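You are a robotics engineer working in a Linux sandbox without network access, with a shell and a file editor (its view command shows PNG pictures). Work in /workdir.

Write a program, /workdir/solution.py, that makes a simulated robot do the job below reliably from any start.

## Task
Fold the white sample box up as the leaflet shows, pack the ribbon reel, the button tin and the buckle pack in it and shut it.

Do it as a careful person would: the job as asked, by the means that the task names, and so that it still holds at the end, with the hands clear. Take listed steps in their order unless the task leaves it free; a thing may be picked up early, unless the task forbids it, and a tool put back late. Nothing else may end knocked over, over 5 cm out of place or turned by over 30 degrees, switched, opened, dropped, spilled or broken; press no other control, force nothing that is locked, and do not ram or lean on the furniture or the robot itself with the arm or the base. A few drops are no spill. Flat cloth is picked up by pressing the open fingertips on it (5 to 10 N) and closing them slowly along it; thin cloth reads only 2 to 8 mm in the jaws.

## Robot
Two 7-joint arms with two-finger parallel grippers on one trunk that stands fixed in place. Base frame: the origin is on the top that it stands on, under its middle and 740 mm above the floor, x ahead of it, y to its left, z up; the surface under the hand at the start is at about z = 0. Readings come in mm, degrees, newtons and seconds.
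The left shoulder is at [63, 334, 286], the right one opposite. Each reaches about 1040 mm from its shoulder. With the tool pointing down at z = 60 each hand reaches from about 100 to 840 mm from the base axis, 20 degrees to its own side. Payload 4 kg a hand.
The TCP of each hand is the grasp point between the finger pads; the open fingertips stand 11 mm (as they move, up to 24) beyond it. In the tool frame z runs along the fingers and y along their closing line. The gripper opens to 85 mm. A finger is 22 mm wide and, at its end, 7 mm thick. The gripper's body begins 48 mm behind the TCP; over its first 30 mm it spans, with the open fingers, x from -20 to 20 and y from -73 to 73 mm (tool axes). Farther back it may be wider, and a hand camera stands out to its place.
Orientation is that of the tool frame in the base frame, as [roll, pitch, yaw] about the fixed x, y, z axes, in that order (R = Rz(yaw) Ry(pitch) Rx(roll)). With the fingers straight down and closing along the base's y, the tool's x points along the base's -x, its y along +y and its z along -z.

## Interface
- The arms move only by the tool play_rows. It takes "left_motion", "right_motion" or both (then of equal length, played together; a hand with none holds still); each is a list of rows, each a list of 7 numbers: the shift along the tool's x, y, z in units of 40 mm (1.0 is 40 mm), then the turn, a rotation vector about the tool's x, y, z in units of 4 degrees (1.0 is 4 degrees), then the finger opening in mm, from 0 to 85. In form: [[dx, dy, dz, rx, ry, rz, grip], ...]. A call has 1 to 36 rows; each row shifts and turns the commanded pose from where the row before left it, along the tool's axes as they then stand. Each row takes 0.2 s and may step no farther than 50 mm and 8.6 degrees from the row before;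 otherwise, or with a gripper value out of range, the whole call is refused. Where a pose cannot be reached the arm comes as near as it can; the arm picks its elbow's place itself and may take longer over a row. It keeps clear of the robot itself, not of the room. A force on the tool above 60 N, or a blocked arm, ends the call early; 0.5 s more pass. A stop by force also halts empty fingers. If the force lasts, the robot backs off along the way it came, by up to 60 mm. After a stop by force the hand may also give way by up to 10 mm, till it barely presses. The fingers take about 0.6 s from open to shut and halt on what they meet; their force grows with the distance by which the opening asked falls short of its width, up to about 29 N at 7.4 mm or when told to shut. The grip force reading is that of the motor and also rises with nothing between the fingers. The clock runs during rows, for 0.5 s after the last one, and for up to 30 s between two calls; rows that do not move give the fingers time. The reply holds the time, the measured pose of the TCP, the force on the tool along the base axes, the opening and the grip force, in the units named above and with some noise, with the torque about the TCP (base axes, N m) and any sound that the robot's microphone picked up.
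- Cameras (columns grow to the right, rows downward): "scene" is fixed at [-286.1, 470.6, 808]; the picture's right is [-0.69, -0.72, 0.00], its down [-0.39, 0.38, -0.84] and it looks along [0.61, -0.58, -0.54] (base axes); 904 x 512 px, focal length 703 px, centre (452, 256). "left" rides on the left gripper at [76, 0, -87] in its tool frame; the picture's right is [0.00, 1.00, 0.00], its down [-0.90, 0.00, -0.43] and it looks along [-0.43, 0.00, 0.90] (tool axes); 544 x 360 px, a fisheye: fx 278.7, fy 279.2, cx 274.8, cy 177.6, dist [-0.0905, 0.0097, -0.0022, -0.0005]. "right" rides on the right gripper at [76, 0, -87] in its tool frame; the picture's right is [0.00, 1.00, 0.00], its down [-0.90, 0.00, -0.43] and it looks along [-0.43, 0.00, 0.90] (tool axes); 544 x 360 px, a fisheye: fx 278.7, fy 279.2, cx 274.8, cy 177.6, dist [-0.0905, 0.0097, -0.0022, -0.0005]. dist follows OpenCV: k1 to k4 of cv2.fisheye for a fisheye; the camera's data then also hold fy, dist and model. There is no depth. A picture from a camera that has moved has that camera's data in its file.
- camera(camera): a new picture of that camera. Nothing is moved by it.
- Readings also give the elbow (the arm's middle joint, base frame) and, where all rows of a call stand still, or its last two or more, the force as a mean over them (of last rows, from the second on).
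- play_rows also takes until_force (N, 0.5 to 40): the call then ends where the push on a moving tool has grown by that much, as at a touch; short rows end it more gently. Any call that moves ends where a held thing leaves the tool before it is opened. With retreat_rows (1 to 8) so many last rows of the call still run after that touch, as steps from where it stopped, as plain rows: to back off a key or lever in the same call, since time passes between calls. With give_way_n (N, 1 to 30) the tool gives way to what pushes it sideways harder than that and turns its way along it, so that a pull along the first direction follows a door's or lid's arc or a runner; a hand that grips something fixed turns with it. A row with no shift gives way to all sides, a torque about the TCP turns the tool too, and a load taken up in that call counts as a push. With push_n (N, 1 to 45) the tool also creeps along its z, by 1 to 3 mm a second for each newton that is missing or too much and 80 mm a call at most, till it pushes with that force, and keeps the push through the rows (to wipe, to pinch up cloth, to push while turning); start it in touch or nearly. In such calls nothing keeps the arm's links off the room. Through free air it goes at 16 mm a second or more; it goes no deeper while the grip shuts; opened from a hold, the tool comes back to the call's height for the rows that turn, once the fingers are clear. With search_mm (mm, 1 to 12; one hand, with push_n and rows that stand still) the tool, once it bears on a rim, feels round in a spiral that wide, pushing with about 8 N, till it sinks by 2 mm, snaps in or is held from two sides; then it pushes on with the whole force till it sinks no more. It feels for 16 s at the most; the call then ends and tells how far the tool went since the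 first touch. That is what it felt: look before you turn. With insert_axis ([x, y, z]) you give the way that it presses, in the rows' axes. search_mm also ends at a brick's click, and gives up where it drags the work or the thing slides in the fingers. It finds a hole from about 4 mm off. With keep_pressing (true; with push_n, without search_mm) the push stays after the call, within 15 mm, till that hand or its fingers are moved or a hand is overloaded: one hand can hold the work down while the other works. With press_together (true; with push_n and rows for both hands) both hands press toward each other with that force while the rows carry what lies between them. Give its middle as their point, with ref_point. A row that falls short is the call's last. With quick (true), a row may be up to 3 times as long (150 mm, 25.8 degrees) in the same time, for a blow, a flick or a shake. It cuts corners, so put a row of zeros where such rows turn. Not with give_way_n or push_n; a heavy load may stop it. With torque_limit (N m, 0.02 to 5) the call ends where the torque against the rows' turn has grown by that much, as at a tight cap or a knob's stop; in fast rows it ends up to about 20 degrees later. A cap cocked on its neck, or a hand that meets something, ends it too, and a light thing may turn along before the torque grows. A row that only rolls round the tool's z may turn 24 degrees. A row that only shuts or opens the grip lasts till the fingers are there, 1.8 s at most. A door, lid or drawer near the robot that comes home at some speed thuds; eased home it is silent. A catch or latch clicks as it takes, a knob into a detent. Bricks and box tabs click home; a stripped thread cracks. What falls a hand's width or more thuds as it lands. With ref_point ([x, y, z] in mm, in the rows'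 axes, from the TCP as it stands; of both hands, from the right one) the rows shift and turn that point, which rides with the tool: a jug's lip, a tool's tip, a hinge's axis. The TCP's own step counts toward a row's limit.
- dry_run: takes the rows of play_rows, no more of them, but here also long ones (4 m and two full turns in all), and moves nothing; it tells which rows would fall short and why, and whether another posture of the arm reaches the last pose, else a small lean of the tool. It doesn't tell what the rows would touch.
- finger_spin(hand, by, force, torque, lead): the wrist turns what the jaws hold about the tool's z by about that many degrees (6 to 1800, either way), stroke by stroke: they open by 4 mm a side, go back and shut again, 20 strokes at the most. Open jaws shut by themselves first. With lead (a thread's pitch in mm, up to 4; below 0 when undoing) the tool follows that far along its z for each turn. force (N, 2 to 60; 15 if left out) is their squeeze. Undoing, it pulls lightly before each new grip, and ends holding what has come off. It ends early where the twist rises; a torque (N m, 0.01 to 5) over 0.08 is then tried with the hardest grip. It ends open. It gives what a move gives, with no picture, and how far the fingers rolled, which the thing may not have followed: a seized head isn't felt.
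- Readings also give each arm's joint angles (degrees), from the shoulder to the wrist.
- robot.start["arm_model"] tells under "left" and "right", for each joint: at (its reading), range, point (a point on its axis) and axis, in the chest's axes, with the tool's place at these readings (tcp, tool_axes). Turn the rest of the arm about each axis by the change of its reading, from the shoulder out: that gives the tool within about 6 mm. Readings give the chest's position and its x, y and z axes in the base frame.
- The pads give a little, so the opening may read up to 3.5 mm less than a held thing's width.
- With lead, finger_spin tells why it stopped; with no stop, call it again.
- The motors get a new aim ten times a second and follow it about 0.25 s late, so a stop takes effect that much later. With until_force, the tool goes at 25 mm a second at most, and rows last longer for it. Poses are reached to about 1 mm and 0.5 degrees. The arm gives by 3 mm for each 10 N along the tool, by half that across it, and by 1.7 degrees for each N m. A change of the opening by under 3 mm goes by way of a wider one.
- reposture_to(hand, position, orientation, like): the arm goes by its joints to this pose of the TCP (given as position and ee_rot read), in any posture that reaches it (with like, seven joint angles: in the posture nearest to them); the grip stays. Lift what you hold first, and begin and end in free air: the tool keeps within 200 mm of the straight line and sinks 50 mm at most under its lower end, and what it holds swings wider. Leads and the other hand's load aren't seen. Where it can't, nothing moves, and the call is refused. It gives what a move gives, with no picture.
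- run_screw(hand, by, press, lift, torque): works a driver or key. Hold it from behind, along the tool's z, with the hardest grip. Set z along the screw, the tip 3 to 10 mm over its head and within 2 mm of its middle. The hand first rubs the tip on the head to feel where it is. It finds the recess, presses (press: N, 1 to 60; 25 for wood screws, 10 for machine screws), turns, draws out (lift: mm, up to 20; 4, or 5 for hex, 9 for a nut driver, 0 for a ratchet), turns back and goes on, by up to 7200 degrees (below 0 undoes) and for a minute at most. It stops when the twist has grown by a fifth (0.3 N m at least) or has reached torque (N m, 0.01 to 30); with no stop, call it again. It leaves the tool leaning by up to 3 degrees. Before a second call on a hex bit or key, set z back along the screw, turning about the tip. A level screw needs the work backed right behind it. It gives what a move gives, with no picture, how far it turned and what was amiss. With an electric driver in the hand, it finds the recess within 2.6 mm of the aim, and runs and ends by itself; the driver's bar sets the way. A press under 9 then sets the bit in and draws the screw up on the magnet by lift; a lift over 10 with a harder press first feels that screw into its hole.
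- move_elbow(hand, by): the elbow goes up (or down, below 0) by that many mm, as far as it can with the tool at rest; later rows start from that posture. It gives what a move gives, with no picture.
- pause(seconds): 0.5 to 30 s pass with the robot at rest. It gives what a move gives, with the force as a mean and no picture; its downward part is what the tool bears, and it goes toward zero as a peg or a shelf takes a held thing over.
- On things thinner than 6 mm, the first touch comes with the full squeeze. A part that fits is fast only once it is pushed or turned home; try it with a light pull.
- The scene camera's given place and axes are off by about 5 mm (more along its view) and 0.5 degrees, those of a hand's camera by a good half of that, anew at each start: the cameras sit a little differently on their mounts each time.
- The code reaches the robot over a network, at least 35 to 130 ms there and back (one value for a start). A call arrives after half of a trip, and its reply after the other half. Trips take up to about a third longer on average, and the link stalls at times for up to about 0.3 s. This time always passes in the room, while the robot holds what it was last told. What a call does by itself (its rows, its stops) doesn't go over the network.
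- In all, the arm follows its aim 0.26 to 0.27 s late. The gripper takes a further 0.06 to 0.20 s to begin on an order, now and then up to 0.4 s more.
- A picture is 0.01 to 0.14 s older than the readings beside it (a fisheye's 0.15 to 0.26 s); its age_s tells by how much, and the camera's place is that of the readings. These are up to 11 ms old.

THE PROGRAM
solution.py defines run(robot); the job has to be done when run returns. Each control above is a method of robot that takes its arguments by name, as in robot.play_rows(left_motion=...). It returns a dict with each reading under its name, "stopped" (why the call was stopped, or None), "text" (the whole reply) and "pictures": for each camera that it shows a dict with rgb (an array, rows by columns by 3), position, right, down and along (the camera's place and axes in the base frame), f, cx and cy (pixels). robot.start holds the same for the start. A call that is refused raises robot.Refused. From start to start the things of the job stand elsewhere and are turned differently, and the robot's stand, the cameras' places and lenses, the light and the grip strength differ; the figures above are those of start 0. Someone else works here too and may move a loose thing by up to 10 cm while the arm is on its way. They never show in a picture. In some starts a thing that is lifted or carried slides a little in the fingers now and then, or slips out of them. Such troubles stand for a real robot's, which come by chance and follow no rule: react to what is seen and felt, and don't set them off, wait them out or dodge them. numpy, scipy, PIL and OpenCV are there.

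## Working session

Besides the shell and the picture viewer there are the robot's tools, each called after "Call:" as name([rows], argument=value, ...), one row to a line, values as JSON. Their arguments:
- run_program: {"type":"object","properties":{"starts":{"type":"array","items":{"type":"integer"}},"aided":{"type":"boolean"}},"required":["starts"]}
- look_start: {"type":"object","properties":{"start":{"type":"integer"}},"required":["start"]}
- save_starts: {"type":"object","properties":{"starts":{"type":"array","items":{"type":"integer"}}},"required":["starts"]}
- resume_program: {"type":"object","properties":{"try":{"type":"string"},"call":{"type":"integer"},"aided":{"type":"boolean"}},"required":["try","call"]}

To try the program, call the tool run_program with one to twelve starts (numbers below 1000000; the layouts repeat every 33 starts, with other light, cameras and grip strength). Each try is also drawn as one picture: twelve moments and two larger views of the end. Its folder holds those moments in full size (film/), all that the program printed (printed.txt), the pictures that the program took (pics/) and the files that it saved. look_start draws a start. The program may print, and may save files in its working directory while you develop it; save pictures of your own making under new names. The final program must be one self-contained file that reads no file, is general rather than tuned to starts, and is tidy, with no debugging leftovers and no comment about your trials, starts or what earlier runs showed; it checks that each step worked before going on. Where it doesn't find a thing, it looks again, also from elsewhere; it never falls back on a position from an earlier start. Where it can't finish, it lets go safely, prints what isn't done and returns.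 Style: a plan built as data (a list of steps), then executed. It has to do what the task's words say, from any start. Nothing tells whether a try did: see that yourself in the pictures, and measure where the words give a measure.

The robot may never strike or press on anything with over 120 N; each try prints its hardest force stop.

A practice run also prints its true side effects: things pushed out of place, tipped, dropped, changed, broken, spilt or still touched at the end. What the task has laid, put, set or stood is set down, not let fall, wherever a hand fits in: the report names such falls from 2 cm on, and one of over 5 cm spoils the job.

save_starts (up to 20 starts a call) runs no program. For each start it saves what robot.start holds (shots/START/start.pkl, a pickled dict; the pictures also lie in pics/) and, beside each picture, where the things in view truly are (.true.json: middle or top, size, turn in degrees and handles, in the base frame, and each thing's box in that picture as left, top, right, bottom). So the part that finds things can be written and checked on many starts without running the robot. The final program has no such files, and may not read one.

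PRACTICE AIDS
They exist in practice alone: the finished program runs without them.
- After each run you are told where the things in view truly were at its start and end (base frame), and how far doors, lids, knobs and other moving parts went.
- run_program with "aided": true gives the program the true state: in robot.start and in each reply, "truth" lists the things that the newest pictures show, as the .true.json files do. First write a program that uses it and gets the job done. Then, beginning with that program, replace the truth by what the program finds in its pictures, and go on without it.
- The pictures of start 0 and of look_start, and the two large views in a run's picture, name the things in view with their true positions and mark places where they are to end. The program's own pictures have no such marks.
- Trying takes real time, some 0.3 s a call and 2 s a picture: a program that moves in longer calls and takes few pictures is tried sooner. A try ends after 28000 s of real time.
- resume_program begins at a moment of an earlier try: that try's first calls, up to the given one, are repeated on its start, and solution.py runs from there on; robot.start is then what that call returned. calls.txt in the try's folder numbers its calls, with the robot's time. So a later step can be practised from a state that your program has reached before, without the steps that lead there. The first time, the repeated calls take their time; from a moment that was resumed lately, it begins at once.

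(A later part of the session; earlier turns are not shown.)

```bash
cd /workdir; cat dev/f_job.py
```

```text
# ---------------------------------------------------------------- the job

class Moved(Exception):
    """Something is not where it was; the step has to be thought over."""


def posed(frame, run, by=np.zeros(3)):
    """Poses of a frame that lies on the table, in the base frame."""
    return [(place(frame, p) + by, spin(frame[2]) @ R, gap) for p, R, gap in run]


def way_start(frame, way):
    return posed(frame, [way.start])[0]


class Job:
    def __init__(self, robot):
        self.arms, self.sight, self.room = Arms(robot), Sight(), None
        self.angles, self.loose, self.packed = {}, {}, {}
        self.held, self.tried, self.placed, self.states = None, None, False, ()

    @property
    def box(self):
        return self.sight.box

    def run_of(self, way, *names, by=np.zeros(3)):
        return posed(self.box, [pose for name in names for pose in way.runs[name]], by)

    def toward(self, direction):
        return spin(self.box[2]) @ direction

    def obstacles(self, but=None):
        """Points of the card and of the trimmings that lie about."""
        return np.vstack([place(self.box, card_points(self.angles))]
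                         + [thing_points(name, *where) for name, where in self.loose.items() if name != but])

    # ------------------------------------------------------------ looking

    def views(self, cameras=CAMERAS):
        time.sleep(0.4)
        return [View(camera, self.arms.picture(camera), self.arms.balls()) for camera in cameras]

    def look_round(self, radius, height, rolls):
        """Views from high up, all round each hand."""
        arms, views = self.arms, []
        for hand in HANDS:
            here = arms.chart(hand)
            up = np.r_[here[:2], max(here[2], 690), here[3:]]
            arms.play(hand, arms.thin_out(hand, [here, up, vec(here[0], radius, height, 0, 0, here[5])]))
        for hand in HANDS:
            for roll in rolls if arms.chart(hand)[5] < 0 else rolls[::-1]:
                arms.play(hand, arms.thin_out(hand, [arms.chart(hand), np.r_[arms.chart(hand)[:5], roll]]))
                views += self.views([hand])
        return views + self.views(["scene"])

    def survey(self):
        """Finds the table and what is on it."""
        sight, views = self.sight, []
        for look in ((380, 750, (-120, 0, 120)), (420, 690, (-160, -60, 60, 160))):
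            views += self.look_round(*look)
            sight.learn_table_colour(views)
            table, table_score = sight.find_table(views)
            blank, blank_score = sight.find_blank(views, table)
            sight.expect_box(blank, 10)
            sight.fit(views)
            leaflet, leaflet_score = sight.find_leaflet(views, table)
            things = {name: sight.find_thing(views, name, table, 750, BOARD_HEIGHT) for name in THINGS}
            if table_score > 0.25 and min(blank_score, leaflet_score) > 0.6 and min(s for _, s in things.values()) > 0.35:
                break
        else:
            raise Trouble("the box, the leaflet or a trimming is not to be seen")
        table[2] += 180 * (cos(leaflet[2] - table[2]) < 0)
        board, _ = sight.find_board(views, np.mean([pose for pose, _ in things.values()], 0))
        self.room = sight.room = Room(table, leaflet, board, sight.find_clutter(views, table, leaflet, board))
        self.loose = {name: (pose, BOARD_HEIGHT) for name, (pose, _) in things.items()}

    def expect(self, pose, doubt, angles):
        self.sight.expect_box(pose, doubt)
        for name, angle in angles.items():
            self.sight.expect_angle(name, angle, 12 if angle < -20 else 4)

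    def fit(self, views, doubt):
        """Fits the box and its springy creases to the views.  Gives how well it fits, and the creases' angles."""
        sight = self.sight
        angles = self.angles | sight.likeliest(views, self.states)
        self.expect(self.box, doubt, angles)
        share, count = sight.fit(views)
        return share * (count > 30), angles

    def recognise(self, views, doubt, span):
        """Fits the box where it should be and, unless that fits very well, within span of there.  A poorer fit
        will do where the box seems not to have moved; with none, all stays as it was."""
        sight, fits = self.sight, []
        self.expect(self.box, doubt, self.angles)
        state, spread = sight.state.copy(), sight.spread.copy()
        for reach in (0, 15, span):
            if reach:
                sight.search(views, reach)
            share, angles = self.fit(views, 5 if reach else doubt)
            stayed = np.linalg.norm((self.box - state[:3]) * vec(1, 1, 3)) < 2 * doubt
            fits.append((share + 0.03 * (not reach), share > (0.4 if stayed else 0.52), angles, sight.state, sight.spread))
            sight.state, sight.spread = state.copy(), spread.copy()
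            if share > 0.72:
                break
        _, enough, *estimate = max(fits, key=lambda fit: fit[0])
        if enough:
            self.angles, sight.state, sight.spread = estimate
        return enough

    def locate(self, doubt=4):
        """Measures where the box is from where the hands are."""
        if not self.recognise(self.views(), doubt, 30 if self.held else 120):
            raise Trouble("the box is not to be seen as it should be")

    def confirm(self):
        """Looks at the box once more before a hand goes down to it."""
        before = self.box
        self.locate()
        if np.linalg.norm((self.box - before) * vec(1, 1, 4)) > 18:
            raise Moved

    def check(self, step, felt):
        """Looks whether the card stands as the step should leave it.  If it was felt to bend, less will do."""
        views, undone = self.views(), {name: self.angles.get(name, 0) for name in step.result}
        if self.sight.favours(views, step.result, undone) < (-0.5 if felt else 0.1):
            raise Trouble(f"the {step.name} has not stayed where it should")
        self.angles.update(step.result)
        self.recognise(views, 4, 30)

    def overview(self, middle):
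        """Views of a place from both hands, held high over it as far as they get there."""
        self.let_go()
        views = []
        for hand in HANDS:
            self.park(hand, facing=middle)
            views += self.views([hand])
        return views + self.views(["scene"])

    def find_box(self):
        for _ in range(2):
            if self.recognise(self.overview(self.box), 8, 120):
                return

    def find_thing(self, name, views, span):
        """Measures anew where a trimming lies, on the board or beside it; tells whether it was seen."""
        pose, base = self.loose[name]
        for _ in range(2):
            pose, score = self.sight.find_thing(views, name, pose, span, base)
            assumed, base = base, self.ground_at(pose)
            if score < 0.35 or base == assumed:
                break
        if score >= 0.35:
            self.loose[name] = pose, base
        return score >= 0.35

    def ground_at(self, pose):
        point = pose * vec(1, 1, 0)
        if oblong_distance(BOARD, unplace(self.room.board, point)) < 0:
            return BOARD_HEIGHT
        return CARD if oblong_distance(PANELS["floor"][3], unplace(self.box, point)) < 0 else 0.0

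    # ------------------------------------------------------------ getting about

    def go(self, hand, p, R, gap, margin=22):
        """Brings a hand to a pose through free air."""
        arms = self.arms
        route = arms.route(hand, p, R, gap, self.room, self.obstacles(arms.carried), margin)
        if route is None and not (self.held and self.held[0] != hand):
            self.park(other(hand), arm_balls(hand, [(p, R, gap)]))
            route = arms.route(hand, p, R, gap, self.room, self.obstacles(arms.carried), margin)
        if route is None:
            raise Trouble(f"there is no free path for the {hand} hand")
        if arms.play(hand, [(*pose, gap) for pose in route]):
            raise Trouble(f"the {hand} hand was stopped on its way")
        arms.raise_elbow(hand)
        arms.reach(hand, p, R, 3)

    def hover(self, hand, pose, up=90, margin=22):
        """Brings a hand as far above a pose as it gets with ease, for its camera to look."""
        p, R, gap = pose
        others = self.arms.centres(other(hand))
        ways = [Way((up - h) / 25, at=[(p + h * Z, R, gap)]) for h in np.linspace(0, up, 4)]
        free = [way.start for _, way, balls in rate(hand, ways, np.zeros(3), self.room)
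                if ball_gap(balls, ARM_RADII, others, ARM_RADII)[0] > 25]
        self.go(hand, *(free[0] if free else pose), margin)

    def park(self, hand, keep_off=np.zeros((0, 3)), facing=None):
        """Takes a hand up, out of the way of the other arm and of these balls, or to where it sees a place."""
        arms = self.arms
        here = arms.chart(hand)
        rolls = [np.clip(here[5], -120, 120)] if facing is None else (-135, -45, 45, 135)
        C = np.array(list(product(range(-160, 161, 10), (300, 380, 460, 540), (610, 700), [0], [0], rolls)))
        P, R = from_chart(hand, C)
        joints, elbow, _ = posture(hand, P, R)
        balls = arm_centres(hand, hand_centres(P, R, arms.gap[hand]), elbow)
        others = np.vstack([arms.centres(other(hand))[0], keep_off.reshape(-1, 3)])
        cost = (np.linalg.norm((C - here) * CHART_SCALE, axis=1) / 200 + shortfall(joints, 30)
                + shortfall(self.room.clearance(balls) - 25, 40) + 3 * shortfall(ball_gap(balls, ARM_RADII, others, ARM_RADII) - 30, 110))
        if facing is not None:
            cost += np.linalg.norm((P - 170 * R[:, :, 0] - facing)[:, :2], axis=1) / 25 + arms.random.uniform(0, 3, len(C))
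        for i in np.argsort(cost)[:8]:
            route = np.isfinite(cost[i]) and arms.route(hand, P[i], R[i], arms.gap[hand], self.room, self.obstacles())
            if route:
                arms.play(hand, route)
                return

    def make_room(self, hand, poses, also=np.zeros((0, 3))):
        """Parks the other hand if it is where this one has to go, or where the box will pass."""
        balls, others = arm_balls(hand, poses), self.arms.centres(other(hand))
        if ball_gap(others, ARM_RADII, balls, ARM_RADII)[0] < 60 or len(also) and ball_gap(others, ARM_RADII, also, [0])[0] < 40:
            self.park(other(hand), balls)

    def let_go(self):
        """The pressing hand aims well below the table, so it rises straight until it is free."""
        if self.held:
            hand, self.held = self.held[0], None
            p, R = self.arms.pose(hand)
            self.arms.shift(hand, 38 * Z)
            self.arms.play(hand, [(p - 45 * R[:, 2], R)])

    def come_down(self, hand, way):
        """Puts the shut fingers on the card."""
        self.hover(hand, way_start(self.box, way), 60)
        self.confirm()
        above, (p, R, _) = self.run_of(way, "down")
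        self.arms.play(hand, [above])
        self.arms.reach(hand, p + 12 * Z, R, 1.5)
        if not self.arms.touch(hand, -20 * Z) or abs(self.arms.pose(hand)[0][2] - p[2]) > 6:
            raise Trouble("the card is not felt where it should be")
        self.held = hand, way

    def hold(self, hand, way, force):
        """Presses the card down and keeps it so."""
        arms = self.arms
        if self.held == (hand, way):
            return
        self.let_go()
        self.make_room(hand, self.run_of(way, "down"))
        self.come_down(hand, way)
        for force in (force, 0.75 * force, 0.55 * force):
            blocked = arms.stay(hand, 4, push=-force * Z, keep_pressing=True)
            for _ in range(3):
                aside = arms.force(hand) * vec(1, 1, 0)
                if not blocked and np.linalg.norm(aside) > 2.5:
                    blocked = arms.shift(hand, 0.6 * aside, push=-force * Z, keep_pressing=True)
            if not blocked:
                return
        raise Trouble("the box can't be held down")

    def begin(self, step, force=38):
        """Picks the hands and a way, holds the box down and brings the working hand to the way's start."""
        _, hand, way, hold = choose(step, self.box, self.room, self.held)
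        self.hold(other(hand), hold, force)
        self.hover(hand, way_start(self.box, way))
        self.confirm()
        self.tried = way
        if not self.arms.can_follow(hand, self.run_of(way, *way.runs)):
            raise Trouble(f"the {hand} hand would fall short")
        self.arms.play(hand, [way_start(self.box, way)])
        return hand, way

    # ------------------------------------------------------------ sliding the box

    def slide(self, legs):
        arms = self.arms
        self.let_go()
        for hand, grip, path in legs:
            swept = place_each(path, raised(self.angles)[::5]).reshape(-1, 3)
            self.make_room(hand, [posed(pose, grip.runs["down"])[k] for pose in path for k in (0, 1)], swept)
            if grip.start[2] == 0:
                self.drag(hand, grip, path)
                return
            self.hover(hand, way_start(self.box, grip))
            self.confirm()
            above, at = self.run_of(grip, "down")
            arms.reach(hand, *above[:2], 1.5)
            if arms.play(hand, [at], until_force=5):
                raise Trouble("the fingers don't get round the wall")
            if not 0.8 < arms.close(hand) < 16:
                raise Trouble("the wall is not in the fingers")
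            fading = np.clip(1 - np.arange(len(path)) / min(4, len(path) - 1), 0, 1)
            path = path + fading[:, None] * (self.box - path[0])
            for part in np.array_split(path[1:], len(path) // 12 + 1):
                poses = [(*posed(pose, grip.runs["down"])[1][:2], 0) for pose in part]
                stopped = arms.play(hand, poses)
                p, R = arms.pose(hand)
                yaw = part[-1, 2] + wrap(bearing((R @ grip.R[-1].T)[:, 0]) - part[-1, 2])
                self.sight.expect_box(p * vec(1, 1, 0) - spin(yaw) @ grip.P[-1] * vec(1, 1, 0) + yaw * Z, 5)
                if stopped or np.linalg.norm(arms.force(hand)[:2]) > 10:
                    raise Trouble("the box catches on something")
            arms.set_gap(hand, 30)
            arms.shift(hand, 60 * Z)
            self.locate(6)

    def drag(self, hand, grip, path):
        """Moves the flat blank by pressing on it; it follows the finger by about three quarters."""
        self.come_down(hand, grip)
        self.arms.stay(hand, 3, push=-22 * Z)
        for move in np.diff(path, axis=0):
            self.arms.shift(hand, move / 0.77, step=10, push=-22 * Z)
        self.let_go()
        self.sight.expect_box(self.box + path[-1] - path[0], 10)
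        self.find_box()

    def next_step(self, todo):
        """The easiest of the steps that are due; where none is easy, the box is slid to a better place."""
        for step in todo:
            if step.action == "pack" and not step.ways:
                self.plan_packing(step, todo)
        for _ in range(4):
            due = [step for step in todo if step.stage == todo[0].stage]
            costs = [choose(step, self.box, self.room, self.held)[0] + 2 * step.troubles for step in due]
            step, walls = due[int(np.argmin(costs))], bool(wall_ways(self.angles))
            cost = min(costs) - 2 * step.troubles
            if walls and not self.placed:
                cost = max(choose(later, self.box, self.room, roughly=True)[0] for later in todo)
            self.placed = walls
            if cost < (5 if walls else 8):
                return step
            legs = best_slide(todo, self.box, self.angles, self.room, self.arms.random)
            if legs:
                self.slide(legs)
            elif np.isfinite(min(costs)):
                return step
        raise Trouble("the hands can't get at the box")

    # ------------------------------------------------------------ folding

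    def lift_edge(self, hand, way, inward, force):
        """Presses a fingertip against a flat panel's edge and carries it up by friction."""
        arms, inward = self.arms, self.toward(inward)
        arms.reach(hand, *self.run_of(way, "near")[-1][:2])
        arms.touch(hand, -7 * Z, 2)
        arms.shift(hand, 12 * inward - 1.2 * Z, step=5)
        for _ in range(5):
            felt = arms.force(hand)
            missing = force + felt @ inward
            if missing < 2.5 and felt[2] > 1.5:
                break
            arms.shift(hand, min(missing / 2, 5) * inward + np.clip(felt[2] - 4, -3, 6) / 3.3 * Z)
        off = arms.pose(hand)[0] - self.run_of(way, "lift")[0][0]
        arms.play(hand, self.run_of(way, "lift", by=off + 1.5 * Z)[1:])

    def let_set(self, hand, way, step, seconds=3):
        """Keeps a crease bent until it has set, then lets it spring back and looks at it."""
        felt = np.linalg.norm(self.arms.pause(hand, seconds)) > 1
        self.arms.play(hand, self.run_of(way, "away"))
        self.check(step, felt)

    def fold(self, step):
        """Bends a panel well past upright, as it springs back."""
        hand, way = self.begin(step)
        self.lift_edge(hand, way, -PANELS[step.name][2], 14)
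        self.arms.play(hand, self.run_of(way, "over"))
        self.arms.play(hand, self.run_of(way, "over")[-1:])
        self.let_set(hand, way, step, 4)

    def tuck_in(self, step):
        arms = self.arms
        hand, way = self.begin(step)
        arms.play(hand, self.run_of(way, "near", "sweep"))
        felt = np.linalg.norm(arms.pause(hand, 3)[:2]) > 0.28
        arms.play(hand, self.run_of(way, "away"))
        self.check(step, felt)

    def curl(self, step):
        """Bends the front wall's lower crease first and its top one next, so that the inner one won't take all the bend."""
        arms = self.arms
        hand, way = self.begin(step)
        for force in (14, 9, 15, 9):
            if self.angles.get("front", 0) < 12:
                self.lift_edge(hand, way, Y, force)
                self.angles["front"] = 17 * (np.linalg.norm(arms.pause(hand, 3)) > 1)
                arms.play(hand, self.run_of(way, "down"))
                self.locate()
        if self.angles["front"] < 12:
            raise Trouble("the front wall's edge keeps slipping off the finger")
        arms.play(hand, self.run_of(way, "curl")[:1] * 3 + self.run_of(way, "curl"))
        self.let_set(hand, way, step, 4)

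    def lock(self, step):
        """Rolls the inner wall over the ears and presses it home till its two tabs click into the floor."""
        arms = self.arms
        hand, way = self.begin(step)
        arms.clicks = 0
        state = "standing" if self.angles["front"] > 80 else "sprung" if self.angles["inner"] else "curled"
        stopped = arms.play(hand, self.run_of(way, state, "down"), until_force=28)
        self.angles["inner"] = 0 if stopped and state == "sprung" else 35
        if stopped or arms.play(hand, self.run_of(way, "pinch"), step=4) or arms.close(hand) > 28:
            raise Trouble("the inner wall does not go down")
        for _ in range(4):
            if arms.reply[hand + "_finger_gap"] > 11.5:
                arms.shift(hand, self.toward(-6 * Y), step=2)
        if arms.reply[hand + "_finger_gap"] > 13:
            raise Trouble("the inner wall does not go home")
        arms.set_gap(hand, 30)
        arms.shift(hand, 50 * Z)
        for pose in self.run_of(way, "top"):
            arms.play(hand, [pose] * 3)
            arms.touch(hand, -15 * Z, 3)
            arms.stay(hand, 8, push=-22 * Z)
            arms.shift(hand, 20 * Z)
            if arms.clicks > 1:
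                break
        arms.shift(hand, 40 * Z)
        self.check(step, arms.clicks > 0)

    def swing_up(self, step):
        """Stands the back wall up against the ears."""
        arms = self.arms
        hand, way = self.begin(step, 22)
        arms.play(hand, self.run_of(way, "near"))
        arms.play(hand, self.run_of(way, "grip") * 2)
        if not 0.8 < arms.close(hand) < 8:
            raise Trouble("the lid's flap is not in the fingers")
        arms.play(hand, self.run_of(way, "swing"))
        self.let_set(hand, way, step)

    def shut(self, step):
        """One hand pushes the lid over near its hinge; the other one bends the flap in behind the front wall."""
        arms = self.arms
        hand, way = self.begin(step, 20)
        helper, guide = self.held
        arms.play(hand, self.run_of(way, "near", "up", "over"))
        self.let_go()
        arms.play(helper, self.run_of(guide, "ready"))
        arms.play(hand, self.run_of(way, "lower"))
        arms.play(helper, self.run_of(guide, "guide"))
        for pose in self.run_of(way, "tuck"):
            arms.play(hand, [pose], until_force=10)
        arms.shift(helper, self.toward(vec(0, -50, 20)))
        for pose in self.run_of(way, "home"):
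            arms.play(hand, [pose], until_force=10)
        arms.shift(hand, 40 * Z)
        self.angles.update(step.result)
        self.locate(10)
        self.make_room(hand, self.run_of(way, "front"))
        p, R, _ = self.run_of(way, "front")[0]
        arms.play(hand, [(p + 40 * Z, R)])
        arms.touch(hand, -46 * Z, 2)
        proud = arms.pose(hand)[0][2] - p[2]
        arms.shift(hand, 50 * Z)
        if proud > 4:
            raise Trouble("the lid has not gone home")

    # ------------------------------------------------------------ packing

    def plan_packing(self, step, todo):
        """The ways to pack a thing, with the box and the other things as they will be by then."""
        earlier = [s for s in todo if s.stage < step.stage]
        angles = self.angles | {name: a for s in earlier for name, a in s.result.items()}
        packed = self.packed | {s.name: np.r_[SLOTS[s.name][:2], 90] for s in earlier if s.name in SLOTS}
        card = np.vstack([raised(angles)] + [thing_points(name, pose, CARD) for name, pose in packed.items()])
        around = [thing_points(name, *where) for name, where in self.loose.items() if name != step.name and name not in packed]
        around = np.vstack([*around, place(self.box, raised(self.angles)) if not earlier else [-1000 * Z]])
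        step.ways = carry_ways(step.name, *self.loose[step.name], around, card, self.room)

    def pick_up(self, hand, name, pick):
        """Gives the thing's width in the fingers."""
        arms = self.arms
        before = self.loose[name][0]
        self.make_room(hand, posed(before, pick.runs["down"]))
        self.hover(hand, way_start(before, pick), 30)
        if not self.find_thing(name, self.views([hand]), 130):
            self.seek(name)
            raise Moved
        pose = self.loose[name][0]
        pose[2] = before[2] + (pose[2] - before[2] + 90) % 180 - 90
        if np.linalg.norm((pose - before) * vec(1, 1, 1.5)) > 15:
            raise Moved
        above, (p, R, _) = posed(pose, pick.runs["down"])
        arms.play(hand, [above])
        arms.reach(hand, p + 28 * Z, R)
        if arms.play(hand, [(p, R)], until_force=4) and arms.pose(hand)[0][2] > p[2] + 4:
            raise Trouble(f"the fingers don't get round the {name}")
        width = arms.close(hand)
        if min(abs(2 * THINGS[name].max(0) - 1.5 - width)) > 5:
            raise Trouble(f"the {name} is not in the fingers")
        arms.carried = name
        arms.shift(hand, 75 * Z, step=25)
        return width

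    def seek(self, name):
        """Looks for a thing from higher up, in ever wider bounds."""
        for span in (150, 400, 800):
            if self.find_thing(name, self.overview(self.loose[name][0]), span):
                return
        raise Trouble(f"the {name} is not to be seen")

    def pack(self, step):
        arms, name = self.arms, step.name
        self.let_go()
        _, hand, way, _ = choose(step, self.box, self.room)
        step.ways = ()
        if step.troubles:
            self.seek(name)
        width = self.pick_up(hand, name, way.pick)

        def still_held():
            if arms.reply[hand + "_finger_gap"] < width - 12:
                arms.carried = None
                self.loose[name] = arms.pose(hand)[0] * vec(1, 1, 0), 0.0
                self.seek(name)
                raise Trouble(f"the {name} slipped from the fingers")
        still_held()
        self.make_room(hand, self.run_of(way, "down"))
        try:
            self.hover(hand, (*way_start(self.box, way)[:2], 0.0), 30, 40)
        finally:
            still_held()
        self.locate()
        above, (p, R, gap) = self.run_of(way, "down")
        arms.play(hand, [above[:2]])
        arms.reach(hand, p + 22 * Z, R, 1.5)
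        arms.touch(hand, -30 * Z, 2)
        still_held()
        arms.set_gap(hand, gap + 2)
        arms.carried = None
        arms.shift(hand, 90 * Z, step=25)
        self.loose[name] = np.r_[place(self.box, SLOTS[name])[:2], self.box[2] + 90], CARD
        if not self.find_thing(name, self.views([hand]), 60):
            self.seek(name)
        pose, base = self.loose[name]
        if base != CARD:
            raise Trouble(f"the {name} is not in the box")
        self.packed[name] = np.r_[unplace(self.box, pose * vec(1, 1, 0))[:2], pose[2] - self.box[2]]
        del self.loose[name]

    # ------------------------------------------------------------ the whole

    def release(self):
        """Sets down what a hand carries, and takes both hands off the box."""
        arms = self.arms
        for hand in HANDS:
            if self.held and self.held[0] == hand:
                continue
            if arms.reply[hand + "_finger_gap"] > arms.gap[hand] + 0.8:
                if arms.carried:
                    arms.touch(hand, -arms.pose(hand)[0][2] * Z, 2)
                    self.loose[arms.carried] = arms.pose(hand)[0] * vec(1, 1, 0), self.ground_at(arms.pose(hand)[0])
                arms.set_gap(hand, min(arms.reply[hand + "_finger_gap"] + 20, 85))
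            arms.shift(hand, np.clip(110 - arms.pose(hand)[0][2], 0, 80) * Z)
        arms.carried = None
        self.let_go()

    def work_through(self, todo):
        """Takes the steps off the list as they get done."""
        self.survey()
        setbacks = 0
        while todo:
            step = todo[0]
            try:
                self.tried = None
                step = self.next_step(todo)
                self.states = step.states
                getattr(self, step.action)(step)
                todo.remove(step)
            except (Moved, Trouble) as trouble:
                setbacks += 1
                step.troubles += isinstance(trouble, Trouble)
                if self.tried and isinstance(trouble, Trouble):
                    self.tried.cost += 1.5
                if step.troubles > 5 or setbacks > 30:
                    raise Trouble(str(trouble) or "things keep moving")
                self.release()
                self.find_box()


def run(robot):
    job, todo = Job(robot), make_plan()
    try:
        job.work_through(todo)
    except (Trouble, robot.Refused) as trouble:
        print(f"Stopped: {trouble}.  Not done: {', '.join(map(str, todo))}.")
    else:
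        print("The box is folded, packed and shut.")
    if job.room:
        job.release()
        for hand in HANDS:
            job.park(hand)
```

```bash
cd /workdir; cat dev/a_core.py
```

```text
"""Folds the white sample box, packs the three trimmings in it and shuts it.

Lengths are in mm, angles in degrees, forces in N.  The box frame has its origin on the table
under the middle of the box's floor, y toward the lid and z up.
"""
import re
import time
from itertools import product

import cv2
import numpy as np
from scipy import ndimage, sparse
from scipy.sparse.csgraph import dijkstra
from scipy.spatial import cKDTree
from scipy.spatial.distance import cdist
from scipy.spatial.transform import Rotation

X, Y, Z = np.eye(3)
HANDS = ("left", "right")


class Trouble(Exception):
    """A step did not come out as it should."""


# ---------------------------------------------------------------- geometry

def vec(*values):
    return np.array(values, float)


def unit(v):
    return v / np.linalg.norm(v, axis=-1, keepdims=True)


def sin(a):
    return np.sin(np.radians(a))


def cos(a):
    return np.cos(np.radians(a))


def bearing(v):
    return np.degrees(np.arctan2(v[..., 1], v[..., 0]))


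def heading(a):
    return np.stack([cos(a), sin(a), np.zeros_like(a, dtype=float)], -1)


def wrap(a):
    return (a + 180) % 360 - 180


def turn(rotvec):
    return Rotation.from_rotvec(rotvec, degrees=True).as_matrix()


def spin(a):
    return turn(np.multiply.outer(a, Z))


def angle_between(R0, R1):
    return np.degrees(Rotation.from_matrix(R0.T @ R1).magnitude())


def downward(yaw, lean=np.zeros(3)):
    """A tool that points down with its x toward yaw; the wrist then leans by the level vector lean."""
    return turn(np.cross(Z, lean)) @ spin(yaw) @ np.diag([1.0, -1.0, -1.0])


def place(pose, points):
    """Points of a frame that lies on the table at pose = (x, y, yaw), in the base frame."""
    return points @ spin(pose[2]).T + vec(pose[0], pose[1], 0)


def place_each(poses, points):
    return points @ spin(poses[:, 2]).transpose(0, 2, 1) + poses[:, None] * vec(1, 1, 0)


def unplace(pose, points):
    return (points - vec(pose[0], pose[1], 0)) @ spin(pose[2])


def segment_distance(points, a, b):
    d = points - a
    t = np.clip(d @ (b - a) / ((b - a) @ (b - a)), 0, 1)
    return np.linalg.norm(d - t[..., None] * (b - a), axis=-1)


def along(a, b, step):
    return np.linspace(a, b, max(2, int(np.ceil(np.linalg.norm(np.subtract(b, a)) / step)) + 1))


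def inside(polygon, points):
    """Whether the points lie in a convex polygon."""
    edges = np.roll(polygon, -1, 0) - polygon
    d = points[..., None, :2] - polygon
    side = edges[:, 0] * d[..., 1] - edges[:, 1] * d[..., 0]
    return (side >= 0).all(-1) | (side <= 0).all(-1)


def both_sides(*right_half):
    return [*right_half, *[(-x, y) for x, y in right_half[::-1]]]


def oblong(width, length):
    return np.array(both_sides((width / 2, -length / 2), (width / 2, length / 2)))


def oblong_distance(outline, points):
    beyond = abs(points[..., :2]) - outline.max(0)
    return np.linalg.norm(np.maximum(beyond, 0), axis=-1) + np.minimum(beyond.max(-1), 0)


def disc(width):
    return width / 2 * heading(np.arange(0, 360, 15))[:, :2]


# ---------------------------------------------------------------- the box

CARD = 3.0
HALF_W, HALF_D, WALL = 96.5, 86.6, 51.0
EAR_Y, LID_HALF_W, LID_Y, FLAP_Y = 83.2, 92.1, 137.6, 300.5
TOP_Y, INNER_Y, INNER_END = -137.6, -144.4, -192.3


def blank_panels():
    """name: (parent, point of the crease, direction from the crease into the panel, outline), as cut."""
    panels = {
        "floor": (None, None, None, both_sides((HALF_W, -HALF_D), (HALF_W, HALF_D))),
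        "front": ("floor", -HALF_D * Y, -Y, both_sides((HALF_W, TOP_Y), (HALF_W, -HALF_D))),
        "top": ("front", TOP_Y * Y, -Y, both_sides((92.5, INNER_Y), (92.5, TOP_Y))),
        "inner": ("top", INNER_Y * Y, -Y, both_sides((90, INNER_END), (93.8, INNER_Y))),
        "back": ("floor", HALF_D * Y, Y, both_sides((95, HALF_D), (95, LID_Y))),
        "lid": ("back", LID_Y * Y, Y, both_sides((LID_HALF_W, LID_Y), (LID_HALF_W, FLAP_Y))),
        "flap": ("lid", FLAP_Y * Y, Y, both_sides((88, FLAP_Y), (75.5, 343.3))),
    }
    for s, hand in ((-1, "left"), (1, "right")):
        def mirrored(*points, ys=1):
            return [(s * x, ys * y) for x, y in points]
        panels[hand + " side"] = ("floor", s * HALF_W * X, s * X,
                                  mirrored((HALF_W, -EAR_Y), (147.3, -EAR_Y), (147.3, EAR_Y), (HALF_W, EAR_Y)))
        panels[hand + " wing"] = ("lid", s * LID_HALF_W * X + 231 * Y, s * X,
                                  mirrored((LID_HALF_W, 142), (103, 147), (118, 163), (128, 180), (134.7, 193),
                                           (134.7, 277.5), (LID_HALF_W, 295)))
        for ys, end in ((-1, "front"), (1, "back")):
            panels[f"{hand} {end} ear"] = (hand + " side", ys * EAR_Y * Y, ys * Y,
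                                           mirrored((98.5, EAR_Y), (145.4, EAR_Y), (145.4, 123), (135.7, 141.3),
                                                    (98.5, 141.3), ys=ys))
    return {name: (*p[:3], np.array(p[3], float)) for name, p in panels.items()}


PANELS = blank_panels()


def panel_frames(angles):
    """For each panel, (R, t) that takes its flat points to the box frame with the creases at these angles."""
    frames = {"floor": (np.eye(3), np.zeros(3))}
    for name, (parent, point, outward, _) in PANELS.items():
        if parent:
            R0, t0 = frames[parent]
            R = turn(np.cross(outward, Z) * angles.get(name, 0))
            pivot = point + CARD / 2 * Z
            frames[name] = (R0 @ R, R0 @ (pivot - R @ pivot) + t0)
    return frames


def panel_samples(outline, step=12):
    rim = np.vstack([along(a, b, step) for a, b in zip(outline, np.roll(outline, -1, 0))])
    lo, hi = outline.min(0), outline.max(0)
    grid = np.mgrid[lo[0]:hi[0]:step, lo[1]:hi[1]:step].reshape(2, -1).T
    flat = np.vstack([rim, grid[inside(outline, grid)]])
    return np.c_[flat, np.full(len(flat), CARD / 2)]


SAMPLES = {name: panel_samples(panel[3]) for name, panel in PANELS.items()}
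BORDERS = {name: np.vstack([along([*a, CARD / 2], [*b, CARD / 2], 25)[1:] for a, b in zip(outline, np.roll(outline, -1, 0))])
           for name, (*_, outline) in PANELS.items()}


def card_points(angles, samples=SAMPLES):
    """Points all over the card, or along the panels' borders, in the box frame."""
    return np.vstack([samples[name] @ R.T + t for name, (R, t) in panel_frames(angles).items()])


# ---------------------------------------------------------------- the robot's shape and reach

UPPER_ARM, FOREARM, WRIST_TO_TCP = 420.8, 314.3, 309.5
SHOULDER = {"left": vec(60, 330, 285.7), "right": vec(60, -330, 285.7)}
POLE = [(vec(0, 0, 0), vec(0, 0, 40), 52), (vec(-80, 0, 105), vec(52, 0, 105), 34),
        (vec(0, 0, 110), vec(-250, 0, 1060), 32)]
FEET = [(s * vec(1, 1, 0), s + 10 * Z, 50) for s in SHOULDER.values()]
FIXED_BALLS = np.array([(*p, r) for a, b, r in POLE + FEET for p in along(a, b, r)])
FINGER_BALLS = 4


def other(hand):
    return HANDS[1 - HANDS.index(hand)]


def tip_length(gap):
    """How far the fingertips stand beyond the TCP."""
    return np.interp(gap, (0, 20, 40, 60, 85), (24, 24.2, 22.8, 18.8, 11.2))


def hand_balls(gap):
    """Balls (x, y, z, radius) that cover a hand, in the tool frame; the fingers' come first."""
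    tip, y = tip_length(gap), gap / 2
    pairs = [(0, y + 3, tip - 10, 11), (0, y + 5, tip - 28, 12), (0, y + 12, tip - 48, 17),
             (0, 28 + 0.7 * y, tip - 68, 19), (0, 44 + 0.25 * y, -64 - 0.25 * y, 20), (0, 18, -74, 26),
             (56, 28, -152, 25)]
    singles = [(0, 0, -112, 41), (-42, 0, -102, 22), (80, 0, -100, 23), (52, 0, -112, 14),
               (0, 0, -150, 39), (0, 0, -190, 39), (0, 0, -230, 39), (0, 0, -268, 42), (0, 0, -WRIST_TO_TCP, 50)]
    return np.array([(x, s * y, z, r) for x, y, z, r in pairs for s in (1, -1)] + singles)


def hand_centres(P, R, gap):
    """Centres (n, balls, 3) of a hand's balls at n poses."""
    gaps = np.broadcast_to(gap, len(P))
    kinds, index = np.unique(gaps, return_inverse=True)
    local = np.array([hand_balls(g)[:, :3] for g in kinds])[index]
    return P[:, None] + local @ R.transpose(0, 2, 1)


HAND_RADII = hand_balls(0)[:, 3]
FOREARM_AT, UPPER_AT = vec(0.17, 0.34, 0.5, 0.67, 0.84, 1.0), vec(0.15, 0.3, 0.45, 0.6, 0.75, 0.88)
ARM_RADII = np.r_[HAND_RADII, 44, 44, 46, 48, 50, 58, np.full(6, 52)]


def arm_centres(hand, centres, elbow):
    """Adds the balls of the forearm and the upper arm to those of a hand."""
    wrist, shoulder = centres[:, -1], SHOULDER[hand]
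    return np.concatenate([centres, wrist[:, None] + FOREARM_AT[:, None] * (elbow - wrist)[:, None],
                           shoulder + UPPER_AT[:, None] * (elbow - shoulder)[:, None]], 1)


def posture(hand, P, R):
    """The elbow-up posture at n poses: the room left to the joints' ends (as mm), the elbow, the last joint."""
    axis = R[:, :, 2]
    reach = P - WRIST_TO_TCP * axis - SHOULDER[hand]
    d = np.linalg.norm(reach, axis=1)
    toward = reach / d[:, None]
    hinge = unit(np.cross(Z, toward))
    first = np.clip((UPPER_ARM ** 2 - FOREARM ** 2 + d ** 2) / (2 * d), 0, UPPER_ARM)
    upper = first[:, None] * toward + np.sqrt(UPPER_ARM ** 2 - first ** 2)[:, None] * np.cross(toward, hinge)
    forearm = unit(reach - upper)
    bend = np.degrees(np.arccos(np.clip((forearm * axis).sum(1), -1, 1)))
    wrist_hinge = np.cross(forearm, axis)
    wrist_hinge = unit(wrist_hinge * np.sign((wrist_hinge * hinge).sum(1))[:, None] + 0.1 * hinge)
    roll = np.degrees(np.arctan2((wrist_hinge * R[:, :, 0]).sum(1), -(wrist_hinge * R[:, :, 1]).sum(1)))
    room = np.min([722 - d, d - 246, 3 * (115 - bend), 1.5 * (170 - abs(roll)), 2 * (170 - abs(bearing(reach))),
                   np.hypot(reach[:, 0], reach[:, 1]) - 120], 0)
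    return room, SHOULDER[hand] + upper, roll


def arm_balls(hand, poses):
    """Centres of the whole arm's balls at poses (p, R, gap)."""
    P, R, gaps = (np.array(column) for column in zip(*poses))
    return arm_centres(hand, hand_centres(P, R, gaps), posture(hand, P, R)[1])


def to_chart(hand, P, R):
    """Poses as (bearing, radius and height of the wrist, lean out and across, roll): straight lines
    in these terms keep the tool pointing down and never wind the wrist past its end."""
    wrist = P - WRIST_TO_TCP * R[:, :, 2] - SHOULDER[hand] * vec(1, 1, 0)
    azimuth = bearing(wrist)
    local = spin(-azimuth) @ R
    up = -local[:, :, 2]
    lean = np.degrees(np.arccos(np.clip(up[:, 2], -1, 1)))[:, None] * heading(bearing(up))
    roll = bearing((turn(-np.cross(Z, lean)) @ local)[:, :, 0])
    return np.c_[azimuth, np.hypot(wrist[:, 0], wrist[:, 1]), wrist[:, 2], lean[:, :2], roll]


def from_chart(hand, C):
    R = spin(C[:, 0]) @ downward(C[:, 5], np.c_[C[:, 3:5], np.zeros(len(C))])
    wrist = SHOULDER[hand] * vec(1, 1, 0) + C[:, 1:2] * heading(C[:, 0]) + C[:, 2:3] * Z
    return wrist + WRIST_TO_TCP * R[:, :, 2], R


CHART_SCALE = vec(8, 1, 1, 5.5, 5.5, 3)


TABLE, BOARD, BOARD_HEIGHT = oblong(1500, 800), oblong(100, 280), 9.0
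LEAFLET_W, LEAFLET_TOP, LEAFLET_HEEL = 420, vec(0, 135, 265), vec(0, 193, 0)
THING_HEIGHT, CLUTTER_HEIGHT = 18.5, 110.0


class Room:
    """Distances to what the arms and the box must keep clear of.  The wall is behind the table's +y edge."""

    STEP, CORNER, CELLS = 12.0, vec(-840, -1200, 0), (166, 201, 76)

    def __init__(self, table, leaflet, board, clutter):
        self.table, self.board = table, board
        grid = np.moveaxis(np.indices(self.CELLS), 0, -1) * self.STEP + self.CORNER
        ground, z = grid[:, :, :1], grid[:1, :1, :, 2]
        wall = TABLE[:, 1].max() + 5 - unplace(table, ground)[..., 1]
        low = [(oblong_distance(BOARD, unplace(board, ground)), BOARD_HEIGHT + THING_HEIGHT),
               (cKDTree(clutter).query(ground)[0] - 10, CLUTTER_HEIGHT)]
        q = unplace(leaflet, grid)
        aside = np.maximum(abs(q[..., 0]) - LEAFLET_W / 2, 0)
        q[..., 0] = 0
        tent = np.hypot(aside, np.min([segment_distance(q, np.zeros(3), end) for end in (LEAFLET_TOP, LEAFLET_HEEL)], 0)) - 5
        self.plan = np.min([wall, tent[:, :, :1], *(d for d, _ in low)], 0)[..., 0]
        self.space = np.minimum(tent, wall)
        for d, height in low:
            self.space = np.minimum(self.space, np.hypot(np.maximum(d, 0), np.maximum(z - height, 0)))
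        for a, b, r in POLE + FEET:
            self.space = np.minimum(self.space, segment_distance(grid, a, b) - r)

    def look_up(self, field, points):
        cells = np.moveaxis((points - self.CORNER) / self.STEP, -1, 0)[:field.ndim]
        return ndimage.map_coordinates(field, cells, order=1, mode="nearest")

    def clearance(self, centres, skip=0):
        """Of whole arms (n, balls, 3), but for their first balls and the root of the upper arm."""
        keep = np.r_[skip:len(ARM_RADII) - len(UPPER_AT), -3, -2, -1]
        return (self.look_up(self.space, centres[:, keep]) - ARM_RADII[keep]).min(1)

    def card_clearance(self, poses, card):
        """Of points of the box at many poses.  Flat card passes under the robot's feet."""
        flat = card[:, 2] < CARD + 2
        return np.hstack([self.look_up(self.plan, place_each(poses, card[flat])),
                          self.look_up(self.space, place_each(poses, card[~flat]))]).min(1)

    def on_table(self, points):
        """How far the points lie within the table's edges."""
        return -oblong_distance(TABLE, unplace(self.table, points))


def ball_gap(a, radii_a, b, radii_b):
    """Least gap of each of n sets of balls a (n, k, 3) to all the balls b (..., m, 3)."""
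    b = b.reshape(-1, 3)
    d = cdist(a.reshape(-1, 3), b) - np.resize(radii_b, len(b))
    return (d.min(1).reshape(a.shape[:2]) - radii_a).min(1)


def connect(start, goal, advance, sample):
    """A path between two points, found by growing a tree from each; or None.
    advance(a, b) tells how far one gets from a straight toward b."""
    trees = [[start]], [[goal]]
    for i in range(800):
        aim, branches = sample(), {}
        for side in (i % 2, 1 - i % 2):
            near = min(trees[side], key=lambda branch: np.linalg.norm(branch[-1] - aim))
            aim = advance(near[-1], aim)
            branches[side] = near + [aim]
            trees[side].append(branches[side])
        if branches[0][-1] is branches[1][-1]:
            break
    else:
        return None
    points = branches[0] + branches[1][-2::-1]
    points = [point for a, b in zip(points, points[1:]) for point in along(a, b, 120)[1:]]
    path = [start]
    while points:
        far = next((k for k in range(len(points) - 1, 0, -1) if advance(path[-1], points[k]) is points[k]), 0)
        path, points = path + [points[far]], points[far + 1:]
    return path


# ---------------------------------------------------------------- moving the arms

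class Arms:
    """The robot's controls, in terms of poses in the base frame."""

    def __init__(self, robot):
        self.robot = robot
        self.reply = robot.start
        self.gap = {hand: 85.0 for hand in HANDS}
        self.carried, self.clicks = None, 0
        self.random = np.random.default_rng(0)

    def call(self, control, **arguments):
        self.reply = getattr(self.robot, control)(**arguments)
        self.clicks += str(self.reply.get("heard")).count("click")

    def pose(self, hand):
        return (vec(*self.reply[hand + "_position"]),
                Rotation.from_euler("xyz", self.reply[hand + "_ee_rot"], degrees=True).as_matrix())

    def force(self, hand):
        return vec(*self.reply[hand + "_contact_force"])

    def chart(self, hand):
        return to_chart(hand, *(part[None] for part in self.pose(hand)))[0]

    def centres(self, hand):
        p, R = self.pose(hand)
        return arm_centres(hand, hand_centres(p[None], R[None], self.gap[hand]), vec(*self.reply[hand + "_elbow"])[None])

    def rows(self, hand, poses, step, twist):
        """The rows that lead through the poses, each with the pose that it ends at."""
        p, R = self.pose(hand)
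        rows = []
        for p1, R1, *gap in poses:
            self.gap[hand] = float(gap[0]) if gap else self.gap[hand]
            rotvec = Rotation.from_matrix(R.T @ R1).as_rotvec(degrees=True)
            n = int(np.ceil(max(np.linalg.norm(p1 - p) / step, np.linalg.norm(rotvec) / twist, 1)))
            shift = (p1 - p) / n
            for _ in range(n):
                row = [*(R.T @ shift / 40).tolist(), *(rotvec / n / 4).tolist(), self.gap[hand]]
                p, R = p + shift, R @ turn(rotvec / n)
                rows.append((row, (p, R, self.gap[hand])))
        return rows

    def play(self, hand, poses, step=48, twist=8.4, push=None, **options):
        """Moves through poses (p, R) or (p, R, gap); push is a force (base frame) to keep up meanwhile.
        Returns whether a stop ended the move.  Card that slides off an empty hand doesn't stop it."""
        while poses:
            if push is not None:
                options.update(push_n=float(np.linalg.norm(push)), insert_axis=unit(push @ self.pose(hand)[1]).tolist())
            rows, ends = zip(*self.rows(hand, poses, step, twist))
            self.call("play_rows", **{hand + "_motion": list(rows[:36])}, **options)
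            stop, done = self.reply["stopped"], 36
            if stop:
                if "left the tool" not in stop or self.carried:
                    return True
                done = max(1, int(re.search(r"row (\d+)", stop)[1]) - 1)
            poses = ends[done:]
        return False

    def can_follow(self, hand, poses):
        """Asks the robot, with nothing moving, whether the hand gets to all these poses."""
        gap = self.gap[hand]
        rows = [row for row, _ in self.rows(hand, poses[::-1 - len(poses) // 36][::-1], 1000, 180)]
        self.gap[hand] = gap
        text = self.robot.dry_run(**{hand + "_motion": rows})["text"]
        return all(float(by) < 3 for by in re.findall(r"short by ([\d.]+) mm", text))

    def reach(self, hand, p, R, within=0.8):
        """Goes straight to a pose and takes out the error that a long move leaves."""
        for _ in range(3):
            if np.linalg.norm(self.pose(hand)[0] - p) < within and angle_between(self.pose(hand)[1], R) < 1:
                return
            self.play(hand, [(p, R)])
        if np.linalg.norm(self.pose(hand)[0] - p) > within + 3:
            raise Trouble(f"the {hand} hand does not reach its pose")

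    def raise_elbow(self, hand):
        """Brings the elbow back to where the plans take it to be."""
        highest = posture(hand, *(part[None] for part in self.pose(hand)))[1][0]
        if np.linalg.norm(highest - self.reply[hand + "_elbow"]) > 60:
            self.call("move_elbow", hand=hand, by=400)

    def shift(self, hand, by, **options):
        p, R = self.pose(hand)
        return self.play(hand, [(p + by, R)], **options)

    def touch(self, hand, by, force=2.5):
        return self.shift(hand, by, step=5, until_force=force)

    def stay(self, hand, rows, **options):
        return self.play(hand, [self.pose(hand)] * rows, **options)

    def set_gap(self, hand, gap):
        if gap != self.gap[hand]:
            self.gap[hand] = float(gap)
            self.call("play_rows", **{hand + "_motion": [[0, 0, 0, 0, 0, 0, float(gap)]]})

    def close(self, hand):
        """Shuts the fingers and gives the width of what is between them."""
        self.gap[hand] = 0.0
        self.call("play_rows", **{hand + "_motion": [[0, 0, 0, 0, 0, 0, 0]]})
        return self.reply[hand + "_finger_gap"]

    def pause(self, hand, seconds):
        """Gives the mean force on a hand meanwhile."""
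        self.call("pause", seconds=seconds)
        return vec(*self.reply[hand + "_mean force"])

    def picture(self, camera):
        return self.robot.camera(camera=camera)["pictures"][camera]

    def balls(self):
        """Balls (x, y, z, radius) that cover the whole robot."""
        return np.vstack([FIXED_BALLS, *(np.c_[self.centres(hand)[0], ARM_RADII] for hand in HANDS)])

    def route(self, hand, p, R, gap, room, card, margin=22):
        """Poses that lead the hand to (p, R), clear of the room, the card and the other arm; or None."""
        others, tree = self.centres(other(hand)), cKDTree(card)
        widest = max(gap, self.gap[hand])

        def clearance(C):
            P, Rs = from_chart(hand, C)
            joints, elbow, _ = posture(hand, P, Rs)
            hands = [hand_centres(P, Rs, g) for g in {gap, widest}]
            arm = arm_centres(hand, hands[0], elbow)
            return np.min([joints + margin, room.clearance(arm), ball_gap(arm, ARM_RADII, others, ARM_RADII) - 5]
                          + [(np.minimum(tree.query(h)[0], h[..., 2]) - HAND_RADII).min(1) for h in hands], 0)

        here = self.pose(hand)
        ends = to_chart(hand, np.array([here[0], p]), np.array([here[1], R])) * CHART_SCALE
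        at_ends = np.minimum(clearance(ends / CHART_SCALE), margin) - 3

        def advance(a, b):
            C = along(a, b, 16)
            blocked = clearance(C / CHART_SCALE) < np.minimum((at_ends + 0.15 * cdist(C, ends)).min(1), margin)
            return C[max(blocked.argmax() - 2, 0)] if blocked.any() else b

        def sample():
            if self.random.random() < 0.5:
                return ends[self.random.integers(2)] + self.random.normal(size=6) * 90 + 100 * np.eye(6)[2]
            return self.random.uniform((-160, 150, 380, -15, -15, -150), (160, 660, 900, 15, 15, 150)) * CHART_SCALE

        for rise in (0, 40, 90, 160, 250, 330):
            lifted = ends.copy()
            lifted[:, 2] = np.maximum(ends[:, 2], ends[:, 2].min() + rise)
            path = [ends[0], *lifted, ends[1]] if rise else list(ends)
            if all(advance(a, b) is b for a, b in zip(path, path[1:])):
                break
        else:
            path = connect(*ends, advance, sample) if at_ends[1] > -15 else None
        return path and self.thin_out(hand, np.array(path) / CHART_SCALE)

    @staticmethod
    def thin_out(hand, path):
        """Poses along a path of the chart, each as far from the last as one row goes."""
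        poses = []
        for a, b in zip(path, path[1:]):
            P, R = from_chart(hand, along(a * CHART_SCALE, b * CHART_SCALE, 4) / CHART_SCALE)
            last = 0
            for i in range(1, len(P)):
                if i == len(P) - 1 or np.linalg.norm(P[i + 1] - P[last]) > 47 or angle_between(R[last], R[i + 1]) > 8.2:
                    poses.append((P[i], R[i]))
                    last = i
        return poses
```

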